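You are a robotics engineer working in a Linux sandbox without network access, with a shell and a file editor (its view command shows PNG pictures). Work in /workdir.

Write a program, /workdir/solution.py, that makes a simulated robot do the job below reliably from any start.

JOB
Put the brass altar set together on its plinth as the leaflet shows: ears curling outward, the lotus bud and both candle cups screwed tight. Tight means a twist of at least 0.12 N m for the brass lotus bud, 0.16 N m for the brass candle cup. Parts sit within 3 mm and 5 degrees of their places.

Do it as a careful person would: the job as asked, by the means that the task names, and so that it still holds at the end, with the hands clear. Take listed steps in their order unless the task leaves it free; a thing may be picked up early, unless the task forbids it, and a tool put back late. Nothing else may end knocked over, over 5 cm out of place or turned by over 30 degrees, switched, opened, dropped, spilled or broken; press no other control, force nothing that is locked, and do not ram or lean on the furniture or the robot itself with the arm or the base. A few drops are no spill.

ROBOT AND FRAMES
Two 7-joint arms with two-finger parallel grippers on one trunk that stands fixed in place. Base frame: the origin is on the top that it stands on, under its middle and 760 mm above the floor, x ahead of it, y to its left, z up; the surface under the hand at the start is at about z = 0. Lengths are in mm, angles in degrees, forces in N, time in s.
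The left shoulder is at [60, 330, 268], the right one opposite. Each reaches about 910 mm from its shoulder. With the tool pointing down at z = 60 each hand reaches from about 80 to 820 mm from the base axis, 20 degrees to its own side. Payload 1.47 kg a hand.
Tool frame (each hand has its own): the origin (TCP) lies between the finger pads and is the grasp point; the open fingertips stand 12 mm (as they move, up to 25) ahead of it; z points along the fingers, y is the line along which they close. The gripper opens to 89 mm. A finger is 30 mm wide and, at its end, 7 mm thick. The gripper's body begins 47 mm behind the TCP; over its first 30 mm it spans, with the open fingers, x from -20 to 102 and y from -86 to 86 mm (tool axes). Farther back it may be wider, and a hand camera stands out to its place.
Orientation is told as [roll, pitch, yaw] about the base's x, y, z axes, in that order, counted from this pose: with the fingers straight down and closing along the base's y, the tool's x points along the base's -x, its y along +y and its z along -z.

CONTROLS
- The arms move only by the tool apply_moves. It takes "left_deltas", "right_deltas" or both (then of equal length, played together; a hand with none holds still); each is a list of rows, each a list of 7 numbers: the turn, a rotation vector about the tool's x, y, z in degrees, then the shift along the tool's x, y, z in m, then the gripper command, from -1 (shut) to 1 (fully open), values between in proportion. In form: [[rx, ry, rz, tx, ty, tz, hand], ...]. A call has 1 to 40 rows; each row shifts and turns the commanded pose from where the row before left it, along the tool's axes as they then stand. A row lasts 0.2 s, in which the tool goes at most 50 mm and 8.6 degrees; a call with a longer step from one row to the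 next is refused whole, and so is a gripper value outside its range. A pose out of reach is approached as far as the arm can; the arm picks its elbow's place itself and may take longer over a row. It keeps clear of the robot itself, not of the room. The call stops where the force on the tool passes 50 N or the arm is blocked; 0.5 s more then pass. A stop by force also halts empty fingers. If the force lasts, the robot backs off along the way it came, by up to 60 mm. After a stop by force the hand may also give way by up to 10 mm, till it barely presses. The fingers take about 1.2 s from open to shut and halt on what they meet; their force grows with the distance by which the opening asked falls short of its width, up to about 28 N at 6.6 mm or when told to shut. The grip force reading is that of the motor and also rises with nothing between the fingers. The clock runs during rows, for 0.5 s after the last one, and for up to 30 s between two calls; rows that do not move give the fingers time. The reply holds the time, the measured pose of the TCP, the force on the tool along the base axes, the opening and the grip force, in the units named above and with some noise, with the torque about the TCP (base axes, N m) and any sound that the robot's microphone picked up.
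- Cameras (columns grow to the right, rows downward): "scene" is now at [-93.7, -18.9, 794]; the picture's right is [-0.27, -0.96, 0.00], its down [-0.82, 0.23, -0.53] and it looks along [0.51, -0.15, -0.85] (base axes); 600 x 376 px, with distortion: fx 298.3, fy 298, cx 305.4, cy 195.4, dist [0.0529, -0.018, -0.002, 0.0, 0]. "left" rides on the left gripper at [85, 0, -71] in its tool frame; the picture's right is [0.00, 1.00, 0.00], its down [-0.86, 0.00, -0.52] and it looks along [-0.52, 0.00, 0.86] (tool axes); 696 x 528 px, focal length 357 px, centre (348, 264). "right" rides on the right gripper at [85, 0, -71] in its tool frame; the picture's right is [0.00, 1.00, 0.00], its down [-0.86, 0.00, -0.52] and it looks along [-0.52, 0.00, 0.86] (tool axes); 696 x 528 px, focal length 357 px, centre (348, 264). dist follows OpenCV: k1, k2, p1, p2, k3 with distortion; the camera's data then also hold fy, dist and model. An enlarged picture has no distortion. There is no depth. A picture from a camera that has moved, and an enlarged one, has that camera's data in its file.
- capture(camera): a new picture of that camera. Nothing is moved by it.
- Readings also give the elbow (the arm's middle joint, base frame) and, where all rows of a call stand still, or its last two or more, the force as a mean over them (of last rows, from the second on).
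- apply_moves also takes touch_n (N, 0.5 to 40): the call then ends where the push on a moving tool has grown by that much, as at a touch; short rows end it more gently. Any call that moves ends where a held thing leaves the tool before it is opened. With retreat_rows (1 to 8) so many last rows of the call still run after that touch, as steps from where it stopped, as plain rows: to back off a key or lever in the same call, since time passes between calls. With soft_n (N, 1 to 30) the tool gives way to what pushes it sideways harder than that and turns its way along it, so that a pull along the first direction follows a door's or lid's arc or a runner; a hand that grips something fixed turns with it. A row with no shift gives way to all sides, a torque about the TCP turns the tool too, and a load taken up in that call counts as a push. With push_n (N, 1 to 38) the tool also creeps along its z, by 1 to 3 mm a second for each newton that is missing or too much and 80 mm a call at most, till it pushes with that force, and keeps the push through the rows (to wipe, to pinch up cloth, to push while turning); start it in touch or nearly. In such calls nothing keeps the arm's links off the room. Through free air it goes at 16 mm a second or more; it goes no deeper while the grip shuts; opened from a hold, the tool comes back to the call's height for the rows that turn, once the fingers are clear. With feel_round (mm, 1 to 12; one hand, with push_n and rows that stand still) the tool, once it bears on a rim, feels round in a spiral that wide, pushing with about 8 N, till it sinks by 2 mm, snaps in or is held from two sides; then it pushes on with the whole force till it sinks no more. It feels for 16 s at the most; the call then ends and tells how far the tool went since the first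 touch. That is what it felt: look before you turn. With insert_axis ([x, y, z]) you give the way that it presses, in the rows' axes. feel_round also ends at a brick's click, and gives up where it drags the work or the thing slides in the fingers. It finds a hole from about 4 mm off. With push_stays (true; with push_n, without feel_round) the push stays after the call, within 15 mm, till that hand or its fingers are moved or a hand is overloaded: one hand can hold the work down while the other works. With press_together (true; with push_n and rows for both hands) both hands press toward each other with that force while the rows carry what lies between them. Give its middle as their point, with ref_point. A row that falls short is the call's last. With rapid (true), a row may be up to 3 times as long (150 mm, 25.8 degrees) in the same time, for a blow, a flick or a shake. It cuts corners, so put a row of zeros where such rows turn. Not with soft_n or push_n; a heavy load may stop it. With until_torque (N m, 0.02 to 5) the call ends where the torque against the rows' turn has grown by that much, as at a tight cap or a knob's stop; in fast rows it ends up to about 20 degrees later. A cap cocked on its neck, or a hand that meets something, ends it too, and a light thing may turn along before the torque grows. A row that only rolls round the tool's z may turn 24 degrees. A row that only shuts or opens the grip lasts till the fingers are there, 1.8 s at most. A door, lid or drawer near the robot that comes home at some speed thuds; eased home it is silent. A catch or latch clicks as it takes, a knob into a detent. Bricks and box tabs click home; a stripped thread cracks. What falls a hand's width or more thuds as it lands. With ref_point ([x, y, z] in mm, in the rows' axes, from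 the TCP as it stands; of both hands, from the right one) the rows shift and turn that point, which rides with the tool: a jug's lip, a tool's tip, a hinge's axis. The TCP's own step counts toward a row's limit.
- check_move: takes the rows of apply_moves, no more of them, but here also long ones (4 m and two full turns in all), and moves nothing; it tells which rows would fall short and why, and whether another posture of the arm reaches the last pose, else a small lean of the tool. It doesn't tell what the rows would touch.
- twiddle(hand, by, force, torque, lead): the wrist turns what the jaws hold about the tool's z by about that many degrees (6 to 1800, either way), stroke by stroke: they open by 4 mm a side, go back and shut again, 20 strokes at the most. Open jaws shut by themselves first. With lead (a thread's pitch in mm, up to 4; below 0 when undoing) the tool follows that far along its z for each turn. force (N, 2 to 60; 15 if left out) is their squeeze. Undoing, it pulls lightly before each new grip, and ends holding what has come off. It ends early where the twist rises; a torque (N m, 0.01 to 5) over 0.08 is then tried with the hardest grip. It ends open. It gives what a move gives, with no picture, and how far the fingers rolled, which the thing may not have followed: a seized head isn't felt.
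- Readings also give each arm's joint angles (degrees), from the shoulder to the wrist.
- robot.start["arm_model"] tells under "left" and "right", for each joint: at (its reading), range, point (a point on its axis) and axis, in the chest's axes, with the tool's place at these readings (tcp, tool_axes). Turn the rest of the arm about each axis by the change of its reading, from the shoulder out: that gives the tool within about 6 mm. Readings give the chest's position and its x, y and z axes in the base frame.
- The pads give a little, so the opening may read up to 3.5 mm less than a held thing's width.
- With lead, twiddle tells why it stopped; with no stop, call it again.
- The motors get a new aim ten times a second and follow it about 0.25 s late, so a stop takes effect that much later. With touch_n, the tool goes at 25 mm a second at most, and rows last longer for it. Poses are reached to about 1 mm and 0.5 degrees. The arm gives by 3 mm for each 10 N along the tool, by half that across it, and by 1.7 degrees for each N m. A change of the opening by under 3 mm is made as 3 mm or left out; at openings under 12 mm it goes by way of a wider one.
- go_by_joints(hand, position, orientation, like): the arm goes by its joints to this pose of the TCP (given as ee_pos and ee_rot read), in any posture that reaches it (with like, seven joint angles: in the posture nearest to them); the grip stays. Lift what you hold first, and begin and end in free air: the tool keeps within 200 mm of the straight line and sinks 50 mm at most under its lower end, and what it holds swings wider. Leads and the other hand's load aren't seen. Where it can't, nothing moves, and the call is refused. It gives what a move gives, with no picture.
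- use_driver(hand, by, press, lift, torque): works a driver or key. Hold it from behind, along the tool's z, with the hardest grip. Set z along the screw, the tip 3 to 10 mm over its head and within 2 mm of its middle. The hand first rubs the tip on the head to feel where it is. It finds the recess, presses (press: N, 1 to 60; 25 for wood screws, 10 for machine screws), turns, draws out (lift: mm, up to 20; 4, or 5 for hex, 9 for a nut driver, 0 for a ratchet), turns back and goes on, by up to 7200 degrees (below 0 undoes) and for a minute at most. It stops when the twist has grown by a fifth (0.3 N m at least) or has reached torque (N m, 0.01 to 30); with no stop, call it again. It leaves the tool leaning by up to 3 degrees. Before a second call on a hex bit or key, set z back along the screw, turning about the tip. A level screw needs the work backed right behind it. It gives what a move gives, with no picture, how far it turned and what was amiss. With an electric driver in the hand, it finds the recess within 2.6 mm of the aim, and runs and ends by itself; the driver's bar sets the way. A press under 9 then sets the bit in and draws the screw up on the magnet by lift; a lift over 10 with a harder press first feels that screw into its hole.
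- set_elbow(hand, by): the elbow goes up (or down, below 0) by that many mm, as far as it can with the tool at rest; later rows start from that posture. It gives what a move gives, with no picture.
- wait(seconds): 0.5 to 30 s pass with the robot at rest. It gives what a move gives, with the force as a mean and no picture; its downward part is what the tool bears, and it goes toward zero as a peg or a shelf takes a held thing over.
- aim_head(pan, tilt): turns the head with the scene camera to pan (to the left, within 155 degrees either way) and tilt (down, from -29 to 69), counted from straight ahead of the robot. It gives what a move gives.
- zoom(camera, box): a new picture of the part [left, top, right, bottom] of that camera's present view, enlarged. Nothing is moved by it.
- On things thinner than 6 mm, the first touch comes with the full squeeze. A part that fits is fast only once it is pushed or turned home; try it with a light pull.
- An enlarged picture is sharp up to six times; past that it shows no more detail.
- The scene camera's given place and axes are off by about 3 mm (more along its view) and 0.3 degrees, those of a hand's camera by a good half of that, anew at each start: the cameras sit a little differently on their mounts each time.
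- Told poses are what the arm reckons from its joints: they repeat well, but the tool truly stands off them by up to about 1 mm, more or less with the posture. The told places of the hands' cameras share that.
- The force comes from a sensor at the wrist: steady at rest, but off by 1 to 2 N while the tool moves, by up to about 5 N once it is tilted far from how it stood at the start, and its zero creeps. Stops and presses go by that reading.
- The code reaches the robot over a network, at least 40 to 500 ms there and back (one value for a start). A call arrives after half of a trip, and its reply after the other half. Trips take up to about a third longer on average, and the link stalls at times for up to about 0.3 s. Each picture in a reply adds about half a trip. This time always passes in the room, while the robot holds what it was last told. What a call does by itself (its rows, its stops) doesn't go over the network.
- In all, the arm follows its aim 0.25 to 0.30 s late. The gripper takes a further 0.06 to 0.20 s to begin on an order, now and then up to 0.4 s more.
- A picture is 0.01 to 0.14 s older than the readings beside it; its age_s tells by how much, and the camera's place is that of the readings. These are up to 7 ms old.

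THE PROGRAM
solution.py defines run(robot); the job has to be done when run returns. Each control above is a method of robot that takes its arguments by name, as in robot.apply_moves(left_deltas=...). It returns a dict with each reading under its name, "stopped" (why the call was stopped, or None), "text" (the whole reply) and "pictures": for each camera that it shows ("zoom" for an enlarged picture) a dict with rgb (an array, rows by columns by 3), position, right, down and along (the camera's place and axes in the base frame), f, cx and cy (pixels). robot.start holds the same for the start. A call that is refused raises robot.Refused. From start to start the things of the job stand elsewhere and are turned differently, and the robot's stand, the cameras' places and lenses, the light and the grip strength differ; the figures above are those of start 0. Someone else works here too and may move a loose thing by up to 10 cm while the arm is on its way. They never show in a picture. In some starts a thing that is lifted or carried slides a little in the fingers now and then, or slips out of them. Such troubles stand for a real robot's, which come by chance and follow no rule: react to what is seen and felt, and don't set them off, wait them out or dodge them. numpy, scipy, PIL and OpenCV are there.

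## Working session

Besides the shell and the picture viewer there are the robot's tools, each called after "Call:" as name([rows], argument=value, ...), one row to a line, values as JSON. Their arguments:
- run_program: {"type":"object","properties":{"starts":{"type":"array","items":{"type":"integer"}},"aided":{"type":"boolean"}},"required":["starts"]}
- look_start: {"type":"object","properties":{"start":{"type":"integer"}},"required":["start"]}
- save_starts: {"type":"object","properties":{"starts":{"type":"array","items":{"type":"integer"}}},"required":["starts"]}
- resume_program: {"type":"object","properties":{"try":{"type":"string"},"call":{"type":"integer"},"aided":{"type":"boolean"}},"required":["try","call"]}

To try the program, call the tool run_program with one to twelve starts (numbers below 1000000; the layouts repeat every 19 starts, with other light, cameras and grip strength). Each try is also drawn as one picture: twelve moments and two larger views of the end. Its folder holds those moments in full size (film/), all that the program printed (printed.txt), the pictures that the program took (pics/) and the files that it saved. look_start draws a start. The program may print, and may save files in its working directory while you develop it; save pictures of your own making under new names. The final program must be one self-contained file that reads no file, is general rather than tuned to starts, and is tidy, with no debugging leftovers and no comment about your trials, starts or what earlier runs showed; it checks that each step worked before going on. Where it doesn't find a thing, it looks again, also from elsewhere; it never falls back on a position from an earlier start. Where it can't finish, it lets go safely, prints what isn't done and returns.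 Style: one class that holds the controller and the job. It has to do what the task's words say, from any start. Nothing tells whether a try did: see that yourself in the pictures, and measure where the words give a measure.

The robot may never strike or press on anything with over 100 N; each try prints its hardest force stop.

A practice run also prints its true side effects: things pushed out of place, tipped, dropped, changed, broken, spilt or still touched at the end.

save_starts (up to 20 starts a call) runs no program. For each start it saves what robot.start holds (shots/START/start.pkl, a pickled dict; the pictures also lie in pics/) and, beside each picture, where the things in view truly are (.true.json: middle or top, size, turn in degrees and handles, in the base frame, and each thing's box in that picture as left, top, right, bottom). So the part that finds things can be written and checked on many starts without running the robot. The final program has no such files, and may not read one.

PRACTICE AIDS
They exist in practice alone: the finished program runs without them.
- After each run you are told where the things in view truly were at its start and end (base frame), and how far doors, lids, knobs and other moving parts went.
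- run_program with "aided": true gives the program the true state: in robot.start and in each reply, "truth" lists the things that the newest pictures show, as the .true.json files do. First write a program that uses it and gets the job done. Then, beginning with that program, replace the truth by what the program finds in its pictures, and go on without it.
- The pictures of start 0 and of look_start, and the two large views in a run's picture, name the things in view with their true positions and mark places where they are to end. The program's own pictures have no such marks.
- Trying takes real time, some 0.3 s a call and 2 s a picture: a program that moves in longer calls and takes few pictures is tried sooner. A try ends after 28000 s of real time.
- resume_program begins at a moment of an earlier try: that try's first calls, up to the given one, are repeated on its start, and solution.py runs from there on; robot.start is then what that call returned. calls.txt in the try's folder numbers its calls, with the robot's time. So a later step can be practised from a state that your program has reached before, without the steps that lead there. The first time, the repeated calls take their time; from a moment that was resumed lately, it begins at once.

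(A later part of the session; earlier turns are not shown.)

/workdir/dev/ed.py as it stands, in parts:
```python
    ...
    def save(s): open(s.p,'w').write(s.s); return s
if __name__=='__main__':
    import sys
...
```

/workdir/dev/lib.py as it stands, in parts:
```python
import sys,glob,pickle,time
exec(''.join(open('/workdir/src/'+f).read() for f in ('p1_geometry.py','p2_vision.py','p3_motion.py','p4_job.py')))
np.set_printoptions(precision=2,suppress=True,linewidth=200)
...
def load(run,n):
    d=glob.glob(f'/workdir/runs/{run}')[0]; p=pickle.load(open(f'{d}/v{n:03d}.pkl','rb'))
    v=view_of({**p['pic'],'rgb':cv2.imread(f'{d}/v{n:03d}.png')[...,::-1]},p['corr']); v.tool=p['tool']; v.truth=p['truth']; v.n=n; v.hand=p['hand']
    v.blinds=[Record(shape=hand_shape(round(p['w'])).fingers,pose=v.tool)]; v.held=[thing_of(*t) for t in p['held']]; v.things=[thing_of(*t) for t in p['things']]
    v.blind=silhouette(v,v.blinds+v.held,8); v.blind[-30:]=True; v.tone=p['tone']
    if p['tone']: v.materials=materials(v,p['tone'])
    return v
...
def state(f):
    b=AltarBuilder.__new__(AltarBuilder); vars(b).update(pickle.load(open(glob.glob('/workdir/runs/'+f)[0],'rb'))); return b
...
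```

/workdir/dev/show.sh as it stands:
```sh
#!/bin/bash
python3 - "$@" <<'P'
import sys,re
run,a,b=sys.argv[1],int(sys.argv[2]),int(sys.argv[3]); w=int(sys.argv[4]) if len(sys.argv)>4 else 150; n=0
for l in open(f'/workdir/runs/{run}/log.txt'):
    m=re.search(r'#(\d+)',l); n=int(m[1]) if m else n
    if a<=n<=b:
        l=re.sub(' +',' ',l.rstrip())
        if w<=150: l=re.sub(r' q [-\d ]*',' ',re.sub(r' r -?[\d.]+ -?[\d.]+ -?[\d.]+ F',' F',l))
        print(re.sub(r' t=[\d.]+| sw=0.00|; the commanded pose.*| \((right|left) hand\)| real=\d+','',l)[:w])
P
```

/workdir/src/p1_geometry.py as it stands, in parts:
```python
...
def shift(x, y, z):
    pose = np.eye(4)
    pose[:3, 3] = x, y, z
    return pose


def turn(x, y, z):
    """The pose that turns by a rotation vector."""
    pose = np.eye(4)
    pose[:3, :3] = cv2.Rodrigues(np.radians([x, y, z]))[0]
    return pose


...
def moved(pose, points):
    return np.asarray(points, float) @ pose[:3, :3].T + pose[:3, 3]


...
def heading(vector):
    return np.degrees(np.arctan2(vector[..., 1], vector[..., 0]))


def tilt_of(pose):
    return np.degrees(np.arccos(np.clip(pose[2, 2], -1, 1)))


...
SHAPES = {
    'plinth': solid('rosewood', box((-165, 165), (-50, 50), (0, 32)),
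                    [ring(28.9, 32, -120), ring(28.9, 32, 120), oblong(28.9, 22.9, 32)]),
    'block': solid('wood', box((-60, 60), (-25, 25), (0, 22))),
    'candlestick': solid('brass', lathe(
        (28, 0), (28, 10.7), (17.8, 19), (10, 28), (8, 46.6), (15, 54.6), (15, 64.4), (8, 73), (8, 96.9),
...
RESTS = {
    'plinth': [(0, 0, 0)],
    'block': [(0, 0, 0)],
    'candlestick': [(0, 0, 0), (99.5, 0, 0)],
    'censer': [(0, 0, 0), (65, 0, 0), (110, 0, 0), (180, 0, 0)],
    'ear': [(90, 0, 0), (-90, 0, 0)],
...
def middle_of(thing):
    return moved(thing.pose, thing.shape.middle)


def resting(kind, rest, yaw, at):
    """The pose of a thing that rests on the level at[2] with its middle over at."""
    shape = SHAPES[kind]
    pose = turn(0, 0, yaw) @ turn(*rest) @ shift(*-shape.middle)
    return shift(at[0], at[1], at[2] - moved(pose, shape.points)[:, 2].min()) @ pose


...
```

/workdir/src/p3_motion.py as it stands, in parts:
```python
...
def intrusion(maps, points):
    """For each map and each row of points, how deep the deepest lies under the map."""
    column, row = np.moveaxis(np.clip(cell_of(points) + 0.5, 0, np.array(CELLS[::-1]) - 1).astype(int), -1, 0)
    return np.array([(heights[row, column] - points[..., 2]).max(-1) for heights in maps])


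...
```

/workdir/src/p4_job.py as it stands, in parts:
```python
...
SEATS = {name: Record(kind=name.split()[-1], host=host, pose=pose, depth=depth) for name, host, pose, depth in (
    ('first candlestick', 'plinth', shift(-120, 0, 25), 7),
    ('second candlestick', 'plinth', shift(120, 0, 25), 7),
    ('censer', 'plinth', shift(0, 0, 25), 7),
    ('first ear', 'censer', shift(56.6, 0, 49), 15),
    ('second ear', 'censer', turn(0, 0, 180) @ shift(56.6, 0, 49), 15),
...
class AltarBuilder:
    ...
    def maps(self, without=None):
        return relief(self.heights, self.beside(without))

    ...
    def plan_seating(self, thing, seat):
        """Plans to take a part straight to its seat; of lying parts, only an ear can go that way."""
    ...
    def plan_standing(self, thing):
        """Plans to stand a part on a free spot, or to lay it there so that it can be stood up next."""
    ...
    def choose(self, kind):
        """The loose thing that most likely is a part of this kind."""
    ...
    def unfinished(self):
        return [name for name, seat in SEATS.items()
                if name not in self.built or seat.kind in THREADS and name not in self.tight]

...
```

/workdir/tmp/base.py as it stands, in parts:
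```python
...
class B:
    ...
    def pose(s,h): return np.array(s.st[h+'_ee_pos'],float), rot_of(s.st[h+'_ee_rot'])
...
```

```bash
cd /workdir && grep -H -E "SLID|HELD" runs/01[4-9]*/log.txt runs/02*/log.txt | grep -v INJECT | sed 's/runs.//; s/.log.txt: */ /' | tr -s ' ' | cut -c1-140; ./dev/show.sh 019_start25 373 378 200;  ./dev/show.sh 019_start28 386 391 200; ./dev/show.sh 019_start27 501 506 200; ./dev/show.sh 019_start25 482 486 200
```

```text
019_start21 SLID candlestick [-1.17 -0.02 3.1 ] tilt 1
019_start21 HELD candlestick 21 d [-2.1 -0.15 3.22] -0.7 ('err', array([ 0.56, -1.13, -0.35]), 'tilt', 1, 1)
019_start21 HELD candlestick 70 d [-1.59 -0.1 2.75] -1.9 ('err', array([-0.24, 0.39, 0.26]), 'tilt', 1, 2)
019_start21 HELD ear 84 d [-2.17 0.03 1.29] 0.0 ('err', array([ 2.34, -0.08, -2.24]), 'tilt', 1, 1)
019_start22 HELD ear 50 d [-1.69 -0.16 2.02] -0.0 ('err', array([ 0.97, -0.2 , -1.52]), 'tilt', 0, 0)
019_start25 SLID candlestick [0.46 0.95 5.2 ] tilt 1
019_start25 HELD candlestick 21 d [-0.1 1.63 6.44] 0.2 ('err', array([ 0.92, -0.26, -0.95]), 'tilt', 1, 1)
019_start25 SLID censer [ 0.31 -0.2 7.3 ] tilt 0
019_start25 HELD censer 31 d [-0.16 -0.21 6.85] 0.4 ('err', array([-0.17, 0.14, -0.58]), 'tilt', 0, 1)
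019_start25 HELD ear 36 d [-2.47 -0.2 2.29] -0.0 ('err', array([ 1.4 , 0.42, -2.65]), 'tilt', 0, 0)
019_start25 SLID ear [-0.26 0.85 3.63] tilt 1
019_start25 HELD ear 37 d [ 1.27 -0.05 1.72] 0.0 ('err', array([ 0.03, 0.52, -0.61]), 'tilt', 1, 0)
019_start25 SLID ear [ 0.37 -0.15 3.17] tilt 2
019_start25 HELD ear 50 d [0.35 0.02 4.12] 0.0 ('err', array([ 0.81, 0.34, -2.04]), 'tilt', 2, 1)
019_start25 SLID ear [ 0.41 -0.34 4.23] tilt 3
019_start25 HELD ear 51 d [ 2.26 -0.02 2.81] 0.0 ('err', array([-1.04, 0.02, -0.63]), 'tilt', 3, 1)
019_start25 HELD ear 52 d [-2.6 -0.03 1.37] -0.0 ('err', array([ 0.93, 0.04, -2.34]), 'tilt', 3, 3)
019_start25 SLID ear [-0.13 -0.06 3.2 ] tilt 1
019_start25 HELD ear 86 d [-2.12 0.01 5.97] -0.0 ('err', array([ 1.34, 0.28, -2.21]), 'tilt', 1, 0)
019_start28 SLID ear [ 0.03 -0.25 7.54] tilt 2
019_start28 HELD ear 41 d [ 1.06 -0.16 6.82] 0.0 ('err', array([-1.49, 0.34, 0.48]), 'tilt', 2, 0)
019_start28 HELD ear 43 d [-2.65 -0.01 1.33] -0.0 ('err', array([ 0.62, 0.44, -1.32]), 'tilt', 2, 2)
019_start28 HELD lid 98 d [0. 0. 0.] 0.0 ('err', array([1.06, 0.32, 0.55]), 'tilt', 1, 0)
019_start28 HELD bud 120 d [-0.06 -0.37 2.63] 0.0 ('err', array([0.28, 0.74, 0.84]), 'tilt', 90, 91)
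019_start28 SLID pan [-1.07 0.09 6.6 ] tilt 0
019_start28 HELD pan 149 d [ 0.17 -0.33 5.71] 0.8 ('err', array([-0.11, 0.19, 0.84]), 'tilt', 0, 1)
019_start30 SLID censer [ 0.27 -0.53 3. ] tilt 0
019_start30 HELD censer 34 d [ 0.1 -0.14 2.82] 0.2 ('err', array([ 0.19, -0.29, 0.16]), 'tilt', 0, 0)
019_start31 SLID ear [-0.3 0.57 3.84] tilt 1
019_start31 HELD ear 44 d [-0.99 -0.22 5.75] -0.0 ('err', array([ 0.12, 0.03, -1.79]), 'tilt', 1, 0)
019_start31 HELD cup 81 d [ 8.39 -0.2 10.61] 20.4 ('err', array([-2.69, 1.85, -4.91]), 'tilt', 2, 20)
019_start33 SLID candlestick [0.08 0.9 4.81] tilt 1
019_start33 HELD candlestick 29 d [-0.75 0.44 4.9 ] -0.2 ('err', array([-0.41, 0.23, 0.1 ]), 'tilt', 0, 1)
019_start33 SLID ear [-0.09 -0.91 3.99] tilt 1
019_start33 HELD ear 39 d [-0.58 -0.11 3.7 ] 0.0 ('err', array([ 0.04, -0.68, -0.13]), 'tilt', 1, 0)
019_start33 SLID ear [0.05 0.3 8.34] tilt 3
019_start33 HELD ear 43 d [ 2.24 -0.02 7.14] 0.0 ('err', array([-1.74, -0.31, 0.73]), 'tilt', 3, 1)
019_start33 HELD ear 45 d [-2.41 0.07 1.57] -0.0 ('err', array([-0.04, 0.48, -0.81]), 'tilt', 3, 3)
019_start33 HELD ear 57 d [-1.5 0.12 1.67] 0.0 ('err', array([ 1.28, 0.03, -2.2 ]), 'tilt', 0, 0)
019_start33 HELD cup 93 d [2.75 0.02 2.89] 6.1 ('err', array([-0.55, 0.13, -1.22]), 'tilt', 0, 6)
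022_start19 SLID candlestick [1.44 6.18 2.43] tilt 17
022_start19 SLID ear [0.45 0.02 5.23] tilt 1
022_start19 HELD ear 53 d [ 0.84 -0.14 3.87] 1.3 ('err', array([ 0.08, -0.05, -0.22]), 'tilt', 1, 1)
022_start22 SLID candlestick [-2.62 -0.05 31.48] tilt 44
022_start22 SLID candlestick [-13.16 -1.05 29.81] tilt 43
022_start23 HELD ear 81 d [-1.26 -0.31 2.43] -1.8 ('err', array([ 1.5 , 0.5 , -1.72]), 'tilt', 6, 2)
022_start23 HELD ear 84 d [-2.37 -0.05 -1.79] -3.1 ('err', array([ 3.01, 0.29, -1.08]), 'tilt', 5, 5)
022_start23 HELD bud 106 d [-3.28 -0.1 2.49] -1.7 ('err', array([ 2.44, 0.54, -2.47]), 'tilt', 0, 2)
022_start32 HELD ear 52 d [ 1.77 -0.17 17.08] 2.6 ('err', array([-4.06, 0.27, 3.38]), 'tilt', 6, 2)
022_start34 SLID candlestick [-12.86 0.05 28.76] tilt 44
022_start34 SLID candlestick [-1.62 5.95 1.73] tilt 16
022_start37 HELD candlestick 26 d [-0.27 -0.22 12.89] -0.2 ('err', array([ 0.97, 0.39, -1.88]), 'tilt', 0, 0)
 #373 apply3 touch_n=4 r p 482.8 -190.2 26.7 r -0.8 66.0 171.4 F -0.6 0.2 -0.8 Tz -0.03 w 37.2 g 0 q 40 21 -6 151 -135 59 175
>pick bud
 #374 apply1 r p 482.8 -190.1 26.7 r -0.9 66.0 170.9 F -0.9 0.2 -1.1 Tz -0.02 w 24.9 g 28 q 40 21 -5 151 -134 59 175
 #375 apply7 r p 482.1 -190.7 48.1 r -0.8 65.9 170.9 F -0.7 0.0 -1.8 Tz -0.01 w 24.9 g 28 q 40 16 -6 152 -133 56 172
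>set_down
 #376 apply3 r p 481.7 -190.6 88.6 r -0.8 65.9 170.9 F -0.4 0.2 -1.9 Tz -0.03 w 24.9 g 28 q 39 6 -6 155 -130 52 165
 #377 apply14 r p 517.1 -171.4 71.9 r -0.1 -24.2 171.8 F -0.3 0.1 -0.6 Tz 0.01 w 17.9 g 1 q 14 31 1 100 10 72 18
 !! set_down the bud slipped out of the fingers
 !! mount the bud slipped out of the fingers
>let_go
 #378 apply1 r p 516.9 -171.5 71.9 r -0.1 -24.1 171.8 F -0.4 0.0 -0.6 Tz 0.0 w 30.0 g 0 q 14 31 1 100 9 72 18
 MOVED brass lotus bud [564.0, -149.0, 18.0] [577.0, -72.0, 12.0] yaw -93.0 -103.0 tilt 90
 #386 apply3 touch_n=4 l p 149.9 -24.2 32.0 r 0.2 -24.0 80.2 F 0.2 -0.1 -0.7 Tz 0.05 w 37.2 g 0 q 75 17 5 129 -11 56 -12
 #387 apply2 touch_n=4 l p 148.6 -24.0 32.2 r 0.2 -24.0 80.1 F 0.0 -0.1 -0.7 Tz 0.02 w 37.2 g 0 q 75 17 5 130 -11 56 -12
>pick bud
 #388 apply1 l p 148.6 -24.0 32.2 r 0.2 -24.0 80.1 F -0.2 0.1 -0.4 Tz 0.02 w 24.7 g 28 q 75 17 5 130 -11 56 -12
 #389 apply7 l p 148.7 -24.1 54.2 r 0.2 -24.0 80.1 F 0.4 0.0 -2.0 Tz 0.04 w 24.7 g 28 q 75 14 6 129 -10 60 -12
>set_down
 #390 apply3 l p 148.5 -23.9 83.9 r 0.2 -23.9 80.1 F 0.2 -0.1 -0.4 Tz 0.03 w 0.0 g 11 q 74 11 6 128 -10 64 -13 STOP 3: the held thing left the tool
 MOVED brass lotus bud [150.0, -18.0, 35.0] [116.0, 65.0, 13.0] yaw 170.0 138.0 tilt 114
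 !! set_down the bud slipped out of the fingers
 !! mount the bud slipped out of the fingers
>let_go
 #391 apply1 l p 148.5 -24.1 83.9 r 0.2 -24.0 80.1 F 0.2 -0.2 -0.5 Tz 0.03 w 12.0 g 0 q 74 11 6 128 -10 64 -13
 MOVED brass lotus bud [116.0, 65.0, 13.0] [112.0, 77.0, 12.0] yaw 138.0 143.0 tilt 90
 look 81 #501
 fit reach_for cup [81] m=0.93 n=192 d= [-0.1 -0.15 -0.29] [-0.02 -0.01 -0.46] at [ 274.03 -318.99 10.3 ]
 fit reach_for cup [80, 81] m=0.89 n=384 d= [-0.08 -0.08 -0.03] [ 0.02 0.01 -0.33] at [ 274.05 -318.92 10.56]
 #502 apply3 touch_n=4 r p 253.7 -289.7 30.4 r -0.2 47.9 124.8 F 0.1 -0.6 -0.3 Tz 0.02 w 38.1 g 0 q 20 -9 35 174 -57 49 162
>pick cup
 #503 apply1 r p 253.7 -289.8 30.4 r -0.2 47.9 124.8 F 0.3 -0.6 -0.1 Tz 0.03 w 25.2 g 28 q 20 -9 35 174 -57 49 162
 #504 apply7 r p 253.2 -289.6 52.5 r -0.2 47.9 124.8 F 0.1 -0.2 -0.9 Tz 0.0 w 25.2 g 28 q 26 -19 34 177 -46 50 151
>set_down
 #505 apply3 r p 253.6 -289.7 95.1 r -0.2 47.8 124.8 F 0.0 -0.5 -0.3 Tz 0.01 w 0.0 g 10 q 36 -35 28 178 -33 58 136 STOP 3: the held thing left the tool
 MOVED brass candle cup [262.0, -303.0, 35.0] [209.0, -209.0, 21.0] yaw -148.0 -108.0 tilt 7
 !! set_down the cup slipped out of the fingers
 !! mount the cup slipped out of the fingers
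>let_go
 #506 apply1 r p 253.6 -289.8 95.0 r -0.2 47.9 124.8 F 0.0 -0.4 -0.3 Tz 0.01 w 12.1 g 0 q 35 -35 28 178 -33 58 136
 #482 apply1 r p 567.8 -70.1 29.8 r -0.1 48.1 166.6 F -1.0 -0.1 -0.3 Tz 0.02 w 24.1 g 28 q 38 30 -4 120 -100 33 139
 #483 apply7 r p 568.1 -70.7 51.3 r -0.1 48.0 166.6 F -0.9 -0.3 -1.4 Tz 0.04 w 24.1 g 28 q 37 27 -3 121 -97 32 135
>set_down
 #484 apply13 r p 568.9 -70.3 329.4 r -0.2 48.1 166.6 F -0.8 -0.1 -1.4 Tz 0.01 w 24.1 g 29 q 35 -2 2 117 -55 44 84
 #485 apply18 r p 527.5 -71.3 328.2 r 0.2 44.6 147.0 F -0.8 -0.3 -0.7 Tz 0.05 w 0.0 g 23 q 39 1 6 110 -48 67 97 heard: thud STOP 4: the held thing left the tool
 MOVED brass lotus bud [578.0, -72.0, 312.0] [545.0, -54.0, 22.0] yaw -103.0 -179.0 tilt 47
 !! set_down the bud slipped out of the fingers
 !! mount the bud slipped out of the fingers
>let_go
 #486 apply1 r p 527.5 -71.3 328.3 r 0.2 44.6 147.0 F -0.8 -0.3 -0.5 Tz 0.06 w 12.0 g 0 q 39 1 6 110 -48 67 97 heard: thud, thud, thud, thud
 MOVED brass lotus bud [545.0, -54.0, 22.0] [1270.0, -101.0, -701.0] yaw -179.0 -114.0 tilt 130
```

```bash
cd /workdir && cp -r src tmp/src_022 && cat > dev/mc.py <<'E'
# offline: drop the current part somewhere and see whether the planner gets it to its seat
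import sys,os,copy
os.environ['OMP_NUM_THREADS']=os.environ['OPENBLAS_NUM_THREADS']='1'
src=os.environ.get('SRC','/workdir/src')
exec(open('/workdir/dev/lib.py').read().replace("'/workdir/src/'",repr(src+'/')))
cv2.setNumThreads(1)
files=sorted(glob.glob('/workdir/runs/019_start*/mount_*.pkl')+glob.glob('/workdir/runs/022_start[1-4][3479]/mount_*.pkl'))
idx='/workdir/tmp/mcidx.pkl'
if not os.path.exists(idx):
    I={}
    for f in files:
        b=state(f[14:]); I.setdefault((f.split('/')[3],b.unfinished()[0]),[]).append(f)
    pickle.dump({k:min(v,key=lambda f:int(f.split('_')[-1][:-4])) for k,v in I.items()},open(idx,'wb'))
I=pickle.load(open(idx,'rb'))
def case(kind,seed):
    rng=np.random.default_rng(seed); keys=[k for k in I if k[1].endswith(kind)]; key=keys[rng.integers(len(keys))]
    b=state(I[key][14:]); b.failures=[]; seat=SEATS[key[1]]; t=b.choose(kind); t.kind,t.shape,t.host,t.sure=kind,SHAPES[kind],None,True
    a=middle_of(t); g=(b.built[seat.host].pose@seat.pose)[:3,3]; m=b.maps(t)
    rests=[r for r in RESTS[kind] if r[0]!=0 and not (kind=='censer' and r[0]==180)]*3+RESTS[kind]
    while True:
        at=a+(g-a)*rng.random()**3; at=moved(shift(*at)@turn(0,0,rng.uniform(0,360)),(rng.uniform(30,150),0,0)); at[2]=0
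        t.pose=resting(kind,rests[rng.integers(len(rests))],rng.uniform(0,360),at); P=moved(t.pose,t.shape.points)
        if intrusion(m[:1],(P*(1,1,0)+(0,0,1))[None])[0,0]<0 and all(norm(P[:,:2]-c,axis=1).min()>r for c,r,_ in b.builder.posts): return b,t,seat,key
def chain(b,t,seat):
    s='';stood=False
    for _ in range(5):
        p=q=b.plan_seating(t,seat)
        if not q or q.cost>38 and not stood: p,stood=b.plan_standing(t) or q,True
        if not p:
            for o in (b.blockers(t) if hasattr(b,'blockers') else []):
                r=b.plan_standing(o)
                if r: s+=f' R-{o.kind}{r.cost:.0f}'; o.pose=r.goal; break
            else: return s+' FAIL'
            continue
        s+=f" {'P' if p is q else 'S'}{p.cost:.0f}{p.hand.name[0]}w{p.width}:{180-tilt_of(t.pose@p.grip):.0f}/{180-tilt_of(p.goal@p.grip):.0f}>{tilt_of(p.goal):.0f}"
        if p is q: return s
        left=tilt_of(p.goal)
        if left<10 or abs(left-tilt_of(t.pose))<3: t.pose=p.goal
        else: t.pose=resting(t.kind,RESTS[t.kind][int(left>70 and t.kind in('cup','censer'))],heading(p.goal[:3,2])+90,(*moved(p.goal,t.shape.middle)[:2],0))
    return s+' LOOP FAIL'
if __name__=='__main__':
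    a,z=map(int,sys.argv[1].split(':'))
    for kind in sys.argv[2:]:
        bad=0;t0=time.time()
        for seed in range(a,z):
            try: b,t,seat,key=case(kind,seed)
            except RuntimeError: continue
            h=f'{kind} {seed} {key[0]} tilt{tilt_of(t.pose):.0f} at {middle_of(t)[:2].round()} r{norm((middle_of(t)-b.builder.arm.points[0])[:2]):.0f}'
            s=chain(b,t,seat); bad+='FAIL' in s
            if 'FAIL' in s or os.environ.get('V'): print(h,s,flush=True)
        print('==',kind,bad,'of',z-a,f'{(time.time()-t0)/(z-a):.1f}s',flush=True)
E
cd dev; (SRC=/workdir/tmp/src_022 timeout 560 python3 mc.py 0:30 candlestick censer ear > ../tmp/mc1.txt 2>&1 &) ; SRC=/workdir/tmp/src_022 timeout 560 python3 mc.py 0:30 bud cup lid pan > ../tmp/mc2.txt 2>&1; cat ../tmp/mc1.txt ../tmp/mc2.txt | cut -c1-170
```

```text
candlestick 8 022_start19 tilt100 at [ 146. -383.] r101  FAIL
candlestick 27 019_start21 tilt100 at [276.  60.] r446  FAIL
== candlestick 2 of 30 0.7s
censer 6 019_start29 tilt110 at [ 242. -203.] r222  S68rw58:30/30>110 S61rw58:30/30>110 S60rw58:30/30>110 S61rw58:30/30>110 S60rw58:30/30>110 LOOP FAIL
censer 7 022_start44 tilt110 at [ 508. -466.] r468  S61rw58:30/30>110 S60rw58:30/30>110 S60rw58:30/30>110 S60rw58:30/30>110 S60rw58:30/30>110 LOOP FAIL
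censer 9 019_start29 tilt110 at [ 194. -334.] r134  S80rw58:42/42>110 S60rw58:30/30>110 S60rw58:30/30>110 S60rw58:30/30>110 S60rw58:30/30>110 LOOP FAIL
censer 10 022_start23 tilt180 at [ 294. -172.] r282  S104rw58:12/12>180 S97rw58:0/0>180 S97rw58:0/0>180 S97rw58:0/0>180 S97rw58:0/0>180 LOOP FAIL
censer 11 019_start23 tilt110 at [ 256. -144.] r270  S68rw58:30/30>110 S60rw58:30/30>110 S60rw58:30/30>110 S60rw58:30/30>110 S60rw58:30/30>110 LOOP FAIL
censer 12 019_start33 tilt110 at [ 215. -170.] r223  S65rw58:30/30>110 S60rw58:30/30>110 S60rw58:30/30>110 S60rw58:30/30>110 S60rw58:30/30>110 LOOP FAIL
censer 13 022_start37 tilt180 at [ 442. -415.] r391  S98rw58:0/0>180 S97rw58:0/0>180 S97rw58:0/0>180 S97rw58:0/0>180 S97rw58:0/0>180 LOOP FAIL
censer 14 019_start23 tilt65 at [ 219. -131.] r255  FAIL
censer 16 019_start31 tilt110 at [ 367. -300.] r309  S63rw58:30/30>110 S60rw58:30/30>110 S60rw58:30/30>110 S60rw58:30/30>110 S60rw58:30/30>110 LOOP FAIL
censer 17 022_start23 tilt110 at [ 201. -156.] r224  S79rw58:48/48>110 S60rw58:30/30>110 S60rw58:30/30>110 S60rw58:30/30>110 S60rw58:30/30>110 LOOP FAIL
censer 19 019_start31 tilt110 at [ 324. -263.] r273  S64rw58:30/30>110 S60rw58:30/30>110 S60rw58:30/30>110 S60rw58:30/30>110 S60rw58:30/30>110 LOOP FAIL
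censer 21 019_start27 tilt110 at [ 196. -167.] r212  S127lw58:24/24>110 S67rw58:30/30>110 S67rw58:30/30>110 S67rw58:30/30>110 S67rw58:30/30>110 LOOP FAIL
censer 24 019_start28 tilt110 at [ 235. -223.] r205  S75rw58:42/42>110 S62rw58:30/30>110 S62rw58:30/30>110 S62rw58:30/30>110 S62rw58:30/30>110 LOOP FAIL
censer 26 022_start34 tilt180 at [ 159. -199.] r164  S121rw58:18/18>180 S97rw58:0/0>180 S97rw58:0/0>180 S97rw58:0/0>180 S97rw58:0/0>180 LOOP FAIL
censer 28 019_start33 tilt110 at [ 342. -232.] r298  S68rw58:30/30>110 S60rw58:30/30>110 S60rw58:30/30>110 S60rw58:30/30>110 S60rw58:30/30>110 LOOP FAIL
== censer 15 of 30 2.4s
ear 0 022_start23 tilt90 at [ 266. -114.] r298  FAIL
ear 1 019_start29 tilt90 at [200. -63.] r301  FAIL
ear 2 022_start23 tilt90 at [285. 197.] r573  FAIL
ear 3 022_start23 tilt90 at [233.  86.] r451  FAIL
ear 4 022_start19 tilt90 at [ 222. -116.] r269  FAIL
ear 5 019_start33 tilt90 at [212.   3.] r367  FAIL
ear 6 019_start29 tilt90 at [158. -61.] r286  FAIL
ear 7 022_start44 tilt90 at [ 505. -516.] r482  FAIL
ear 8 022_start19 tilt90 at [165.  51.] r395  FAIL
ear 9 019_start28 tilt90 at [130.  55.] r391  FAIL
ear 10 022_start19 tilt90 at [154. -18.] r326  FAIL
ear 11 019_start22 tilt90 at [ 242. -214.] r216  FAIL
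ear 12 019_start31 tilt90 at [130. -98.] r243  FAIL
ear 13 022_start37 tilt90 at [ 510. -620.] r535  FAIL
ear 14 019_start23 tilt90 at [167.  46.] r391  FAIL
ear 15 022_start44 tilt90 at [ 495. -715.] r581  FAIL
ear 16 019_start30 tilt90 at [210.  80.] r437  FAIL
ear 17 022_start19 tilt90 at [166.  21.] r367  FAIL
ear 18 022_start37 tilt90 at [ 543. -553.] r532  FAIL
ear 19 019_start31 tilt90 at [144. -44.] r298  FAIL
ear 20 022_start37 tilt90 at [ 626. -524.] r598  FAIL
ear 21 019_start27 tilt90 at [105. -48.] r286  FAIL
ear 22 022_start19 tilt90 at [296. 160.] r544  FAIL
ear 23 019_start21 tilt90 at [240.  53.] r423  FAIL
ear 24 019_start28 tilt90 at [183.  31.] r382  FAIL
ear 25 019_start30 tilt90 at [101.  -3.] r329  FAIL
ear 26 022_start37 tilt90 at [ 687. -554.] r666  FAIL
ear 27 019_start21 tilt90 at [252. 165.] r531  FAIL
ear 28 019_start33 tilt90 at [238. 149.] r511  FAIL
ear 29 022_start44 tilt90 at [ 510. -477.] r473  FAIL
== ear 30 of 30 0.2s
bud 1 019_start31 tilt90 at [426.   6.] r497  FAIL
bud 13 022_start37 tilt90 at [ 425. -455.] r386  FAIL
bud 29 022_start44 tilt90 at [ 416. -238.] r367  FAIL
== bud 3 of 30 0.9s
cup 0 022_start37 tilt180 at [ 277. -123.] r300  S97rw26:12/12>180 S95rw26:0/0>180 S95rw26:0/0>180 S95rw26:0/0>180 S95rw26:0/0>180 LOOP FAIL
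cup 1 019_start31 tilt83 at [409.  32.] r503  FAIL
cup 4 022_start23 tilt180 at [ 596. -377.] r538  S95rw26:0/0>180 S95rw26:0/0>180 S95rw26:0/0>180 S95rw26:0/0>180 S95rw26:0/0>180 LOOP FAIL
cup 7 022_start44 tilt180 at [ 472. -432.] r424  S96rw26:0/0>180 S96rw26:0/0>180 S96rw26:0/0>180 S96rw26:0/0>180 S96rw26:0/0>180 LOOP FAIL
cup 10 022_start23 tilt180 at [ 604. -460.] r559  S96rw26:0/0>180 S95rw26:0/0>180 S95rw26:0/0>180 S95rw26:0/0>180 S95rw26:0/0>180 LOOP FAIL
cup 11 019_start28 tilt180 at [ 438. -373.] r380  S95rw26:0/0>180 S95rw26:0/0>180 S95rw26:0/0>180 S95rw26:0/0>180 S95rw26:0/0>180 LOOP FAIL
cup 12 022_start19 tilt180 at [ 514. -507.] r488  S95rw26:0/0>180 S95rw26:0/0>180 S95rw26:0/0>180 S95rw26:0/0>180 S95rw26:0/0>180 LOOP FAIL
cup 13 022_start37 tilt180 at [ 262. -169.] r258  S99rw26:18/18>180 S95rw26:0/0>180 S95rw26:0/0>180 S95rw26:0/0>180 S95rw26:0/0>180 LOOP FAIL
cup 16 019_start33 tilt180 at [ 529. -311.] r470  S96rw26:0/0>180 S96rw26:0/0>180 S96rw26:0/0>180 S96rw26:0/0>180 S96rw26:0/0>180 LOOP FAIL
cup 18 022_start37 tilt180 at [ 245. -187.] r234  S100rw26:24/24>180 S95rw26:0/0>180 S95rw26:0/0>180 S95rw26:0/0>180 S95rw26:0/0>180 LOOP FAIL
cup 22 022_start23 tilt180 at [ 674. -361.] r615  S98rw26:18/18>180 S95rw26:0/0>180 S95rw26:0/0>180 S95rw26:0/0>180 S95rw26:0/0>180 LOOP FAIL
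cup 25 019_start33 tilt180 at [ 485. -291.] r427  S98rw26:0/0>180 S96rw26:0/0>180 S96rw26:0/0>180 S96rw26:0/0>180 S96rw26:0/0>180 LOOP FAIL
== cup 12 of 30 5.9s
lid 9 019_start29 tilt137 at [ 168. -615.] r305  FAIL
lid 14 019_start22 tilt137 at [  59. -227.] r103  FAIL
== lid 2 of 30 0.8s
pan 1 019_start31 tilt180 at [392.  24.] r485  FAIL
pan 2 022_start37 tilt180 at [ 297. -292.] r240  S114rw58:0/0>180 S102rw58:0/0>180 S102rw58:0/0>180 S102rw58:0/0>180 S102rw58:0/0>180 LOOP FAIL
pan 4 022_start23 tilt180 at [ 463. -357.] r404  S102rw58:0/0>180 S102rw58:0/0>180 S102rw58:0/0>180 S102rw58:0/0>180 S102rw58:0/0>180 LOOP FAIL
pan 5 022_start19 tilt180 at [ 395. -213.] r355  S117rw58:6/6>180 S102rw58:0/0>180 S102rw58:0/0>180 S102rw58:0/0>180 S102rw58:0/0>180 LOOP FAIL
pan 7 022_start44 tilt180 at [ 458. -467.] r420  S108rw58:6/6>180 S102rw58:0/0>180 S102rw58:0/0>180 S102rw58:0/0>180 S102rw58:0/0>180 LOOP FAIL
pan 8 022_start23 tilt180 at [ 418. -325.] r358  S103rw58:0/0>180 S102rw58:0/0>180 S102rw58:0/0>180 S102rw58:0/0>180 S102rw58:0/0>180 LOOP FAIL
pan 9 019_start31 tilt180 at [ 556. -322.] r496  S103rw58:0/0>180 S102rw58:0/0>180 S102rw58:0/0>180 S102rw58:0/0>180 S102rw58:0/0>180 LOOP FAIL
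pan 10 022_start23 tilt180 at [ 382. -333.] r322  S104rw58:0/0>180 S102rw58:0/0>180 S102rw58:0/0>180 S102rw58:0/0>180 S102rw58:0/0>180 LOOP FAIL
pan 11 019_start28 tilt180 at [ 520. -389.] r464  S103rw58:0/0>180 S102rw58:0/0>180 S102rw58:0/0>180 S102rw58:0/0>180 S102rw58:0/0>180 LOOP FAIL
pan 12 022_start19 tilt180 at [ 305. -311.] r246  S112rw58:0/0>180 S102rw58:0/0>180 S102rw58:0/0>180 S102rw58:0/0>180 S102rw58:0/0>180 LOOP FAIL
pan 13 022_start37 tilt180 at [ 201. -245.] r165  FAIL
pan 14 019_start28 tilt180 at [ 508. -505.] r480  S102rw58:0/0>180 S102rw58:0/0>180 S102rw58:0/0>180 S102rw58:0/0>180 S102rw58:0/0>180 LOOP FAIL
pan 15 022_start44 tilt180 at [ 189. -287.] r136  FAIL
pan 16 019_start33 tilt180 at [ 618. -355.] r558  S102rw58:0/0>180 S102rw58:0/0>180 S102rw58:0/0>180 S102rw58:0/0>180 S102rw58:0/0>180 LOOP FAIL
pan 17 022_start23 tilt180 at [ 351. -405.] r300  S105rw58:0/0>180 S102rw58:0/0>180 S102rw58:0/0>180 S102rw58:0/0>180 S102rw58:0/0>180 LOOP FAIL
pan 18 022_start37 tilt180 at [ 207. -236.] r174  FAIL
pan 20 022_start37 tilt180 at [ 305. -118.] r324  S104rw58:0/0>180 S102rw58:0/0>180 S102rw58:0/0>180 S102rw58:0/0>180 S102rw58:0/0>180 LOOP FAIL
pan 21 019_start30 tilt180 at [ 589. -490.] r552  S103rw58:0/0>180 S102rw58:0/0>180 S102rw58:0/0>180 S102rw58:0/0>180 S102rw58:0/0>180 LOOP FAIL
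pan 25 019_start33 tilt180 at [ 581. -339.] r521  S103rw58:0/0>180 S102rw58:0/0>180 S102rw58:0/0>180 S102rw58:0/0>180 S102rw58:0/0>180 LOOP FAIL
pan 26 022_start37 tilt180 at [ 290. -159.] r287  S106rw58:0/0>180 S102rw58:0/0>180 S102rw58:0/0>180 S102rw58:0/0>180 S102rw58:0/0>180 LOOP FAIL
pan 28 022_start19 tilt180 at [ 713. -496.] r674  S105rw58:0/0>180 S102rw58:0/0>180 S102rw58:0/0>180 S102rw58:0/0>180 S102rw58:0/0>180 LOOP FAIL
== pan 21 of 30 7.0s
```

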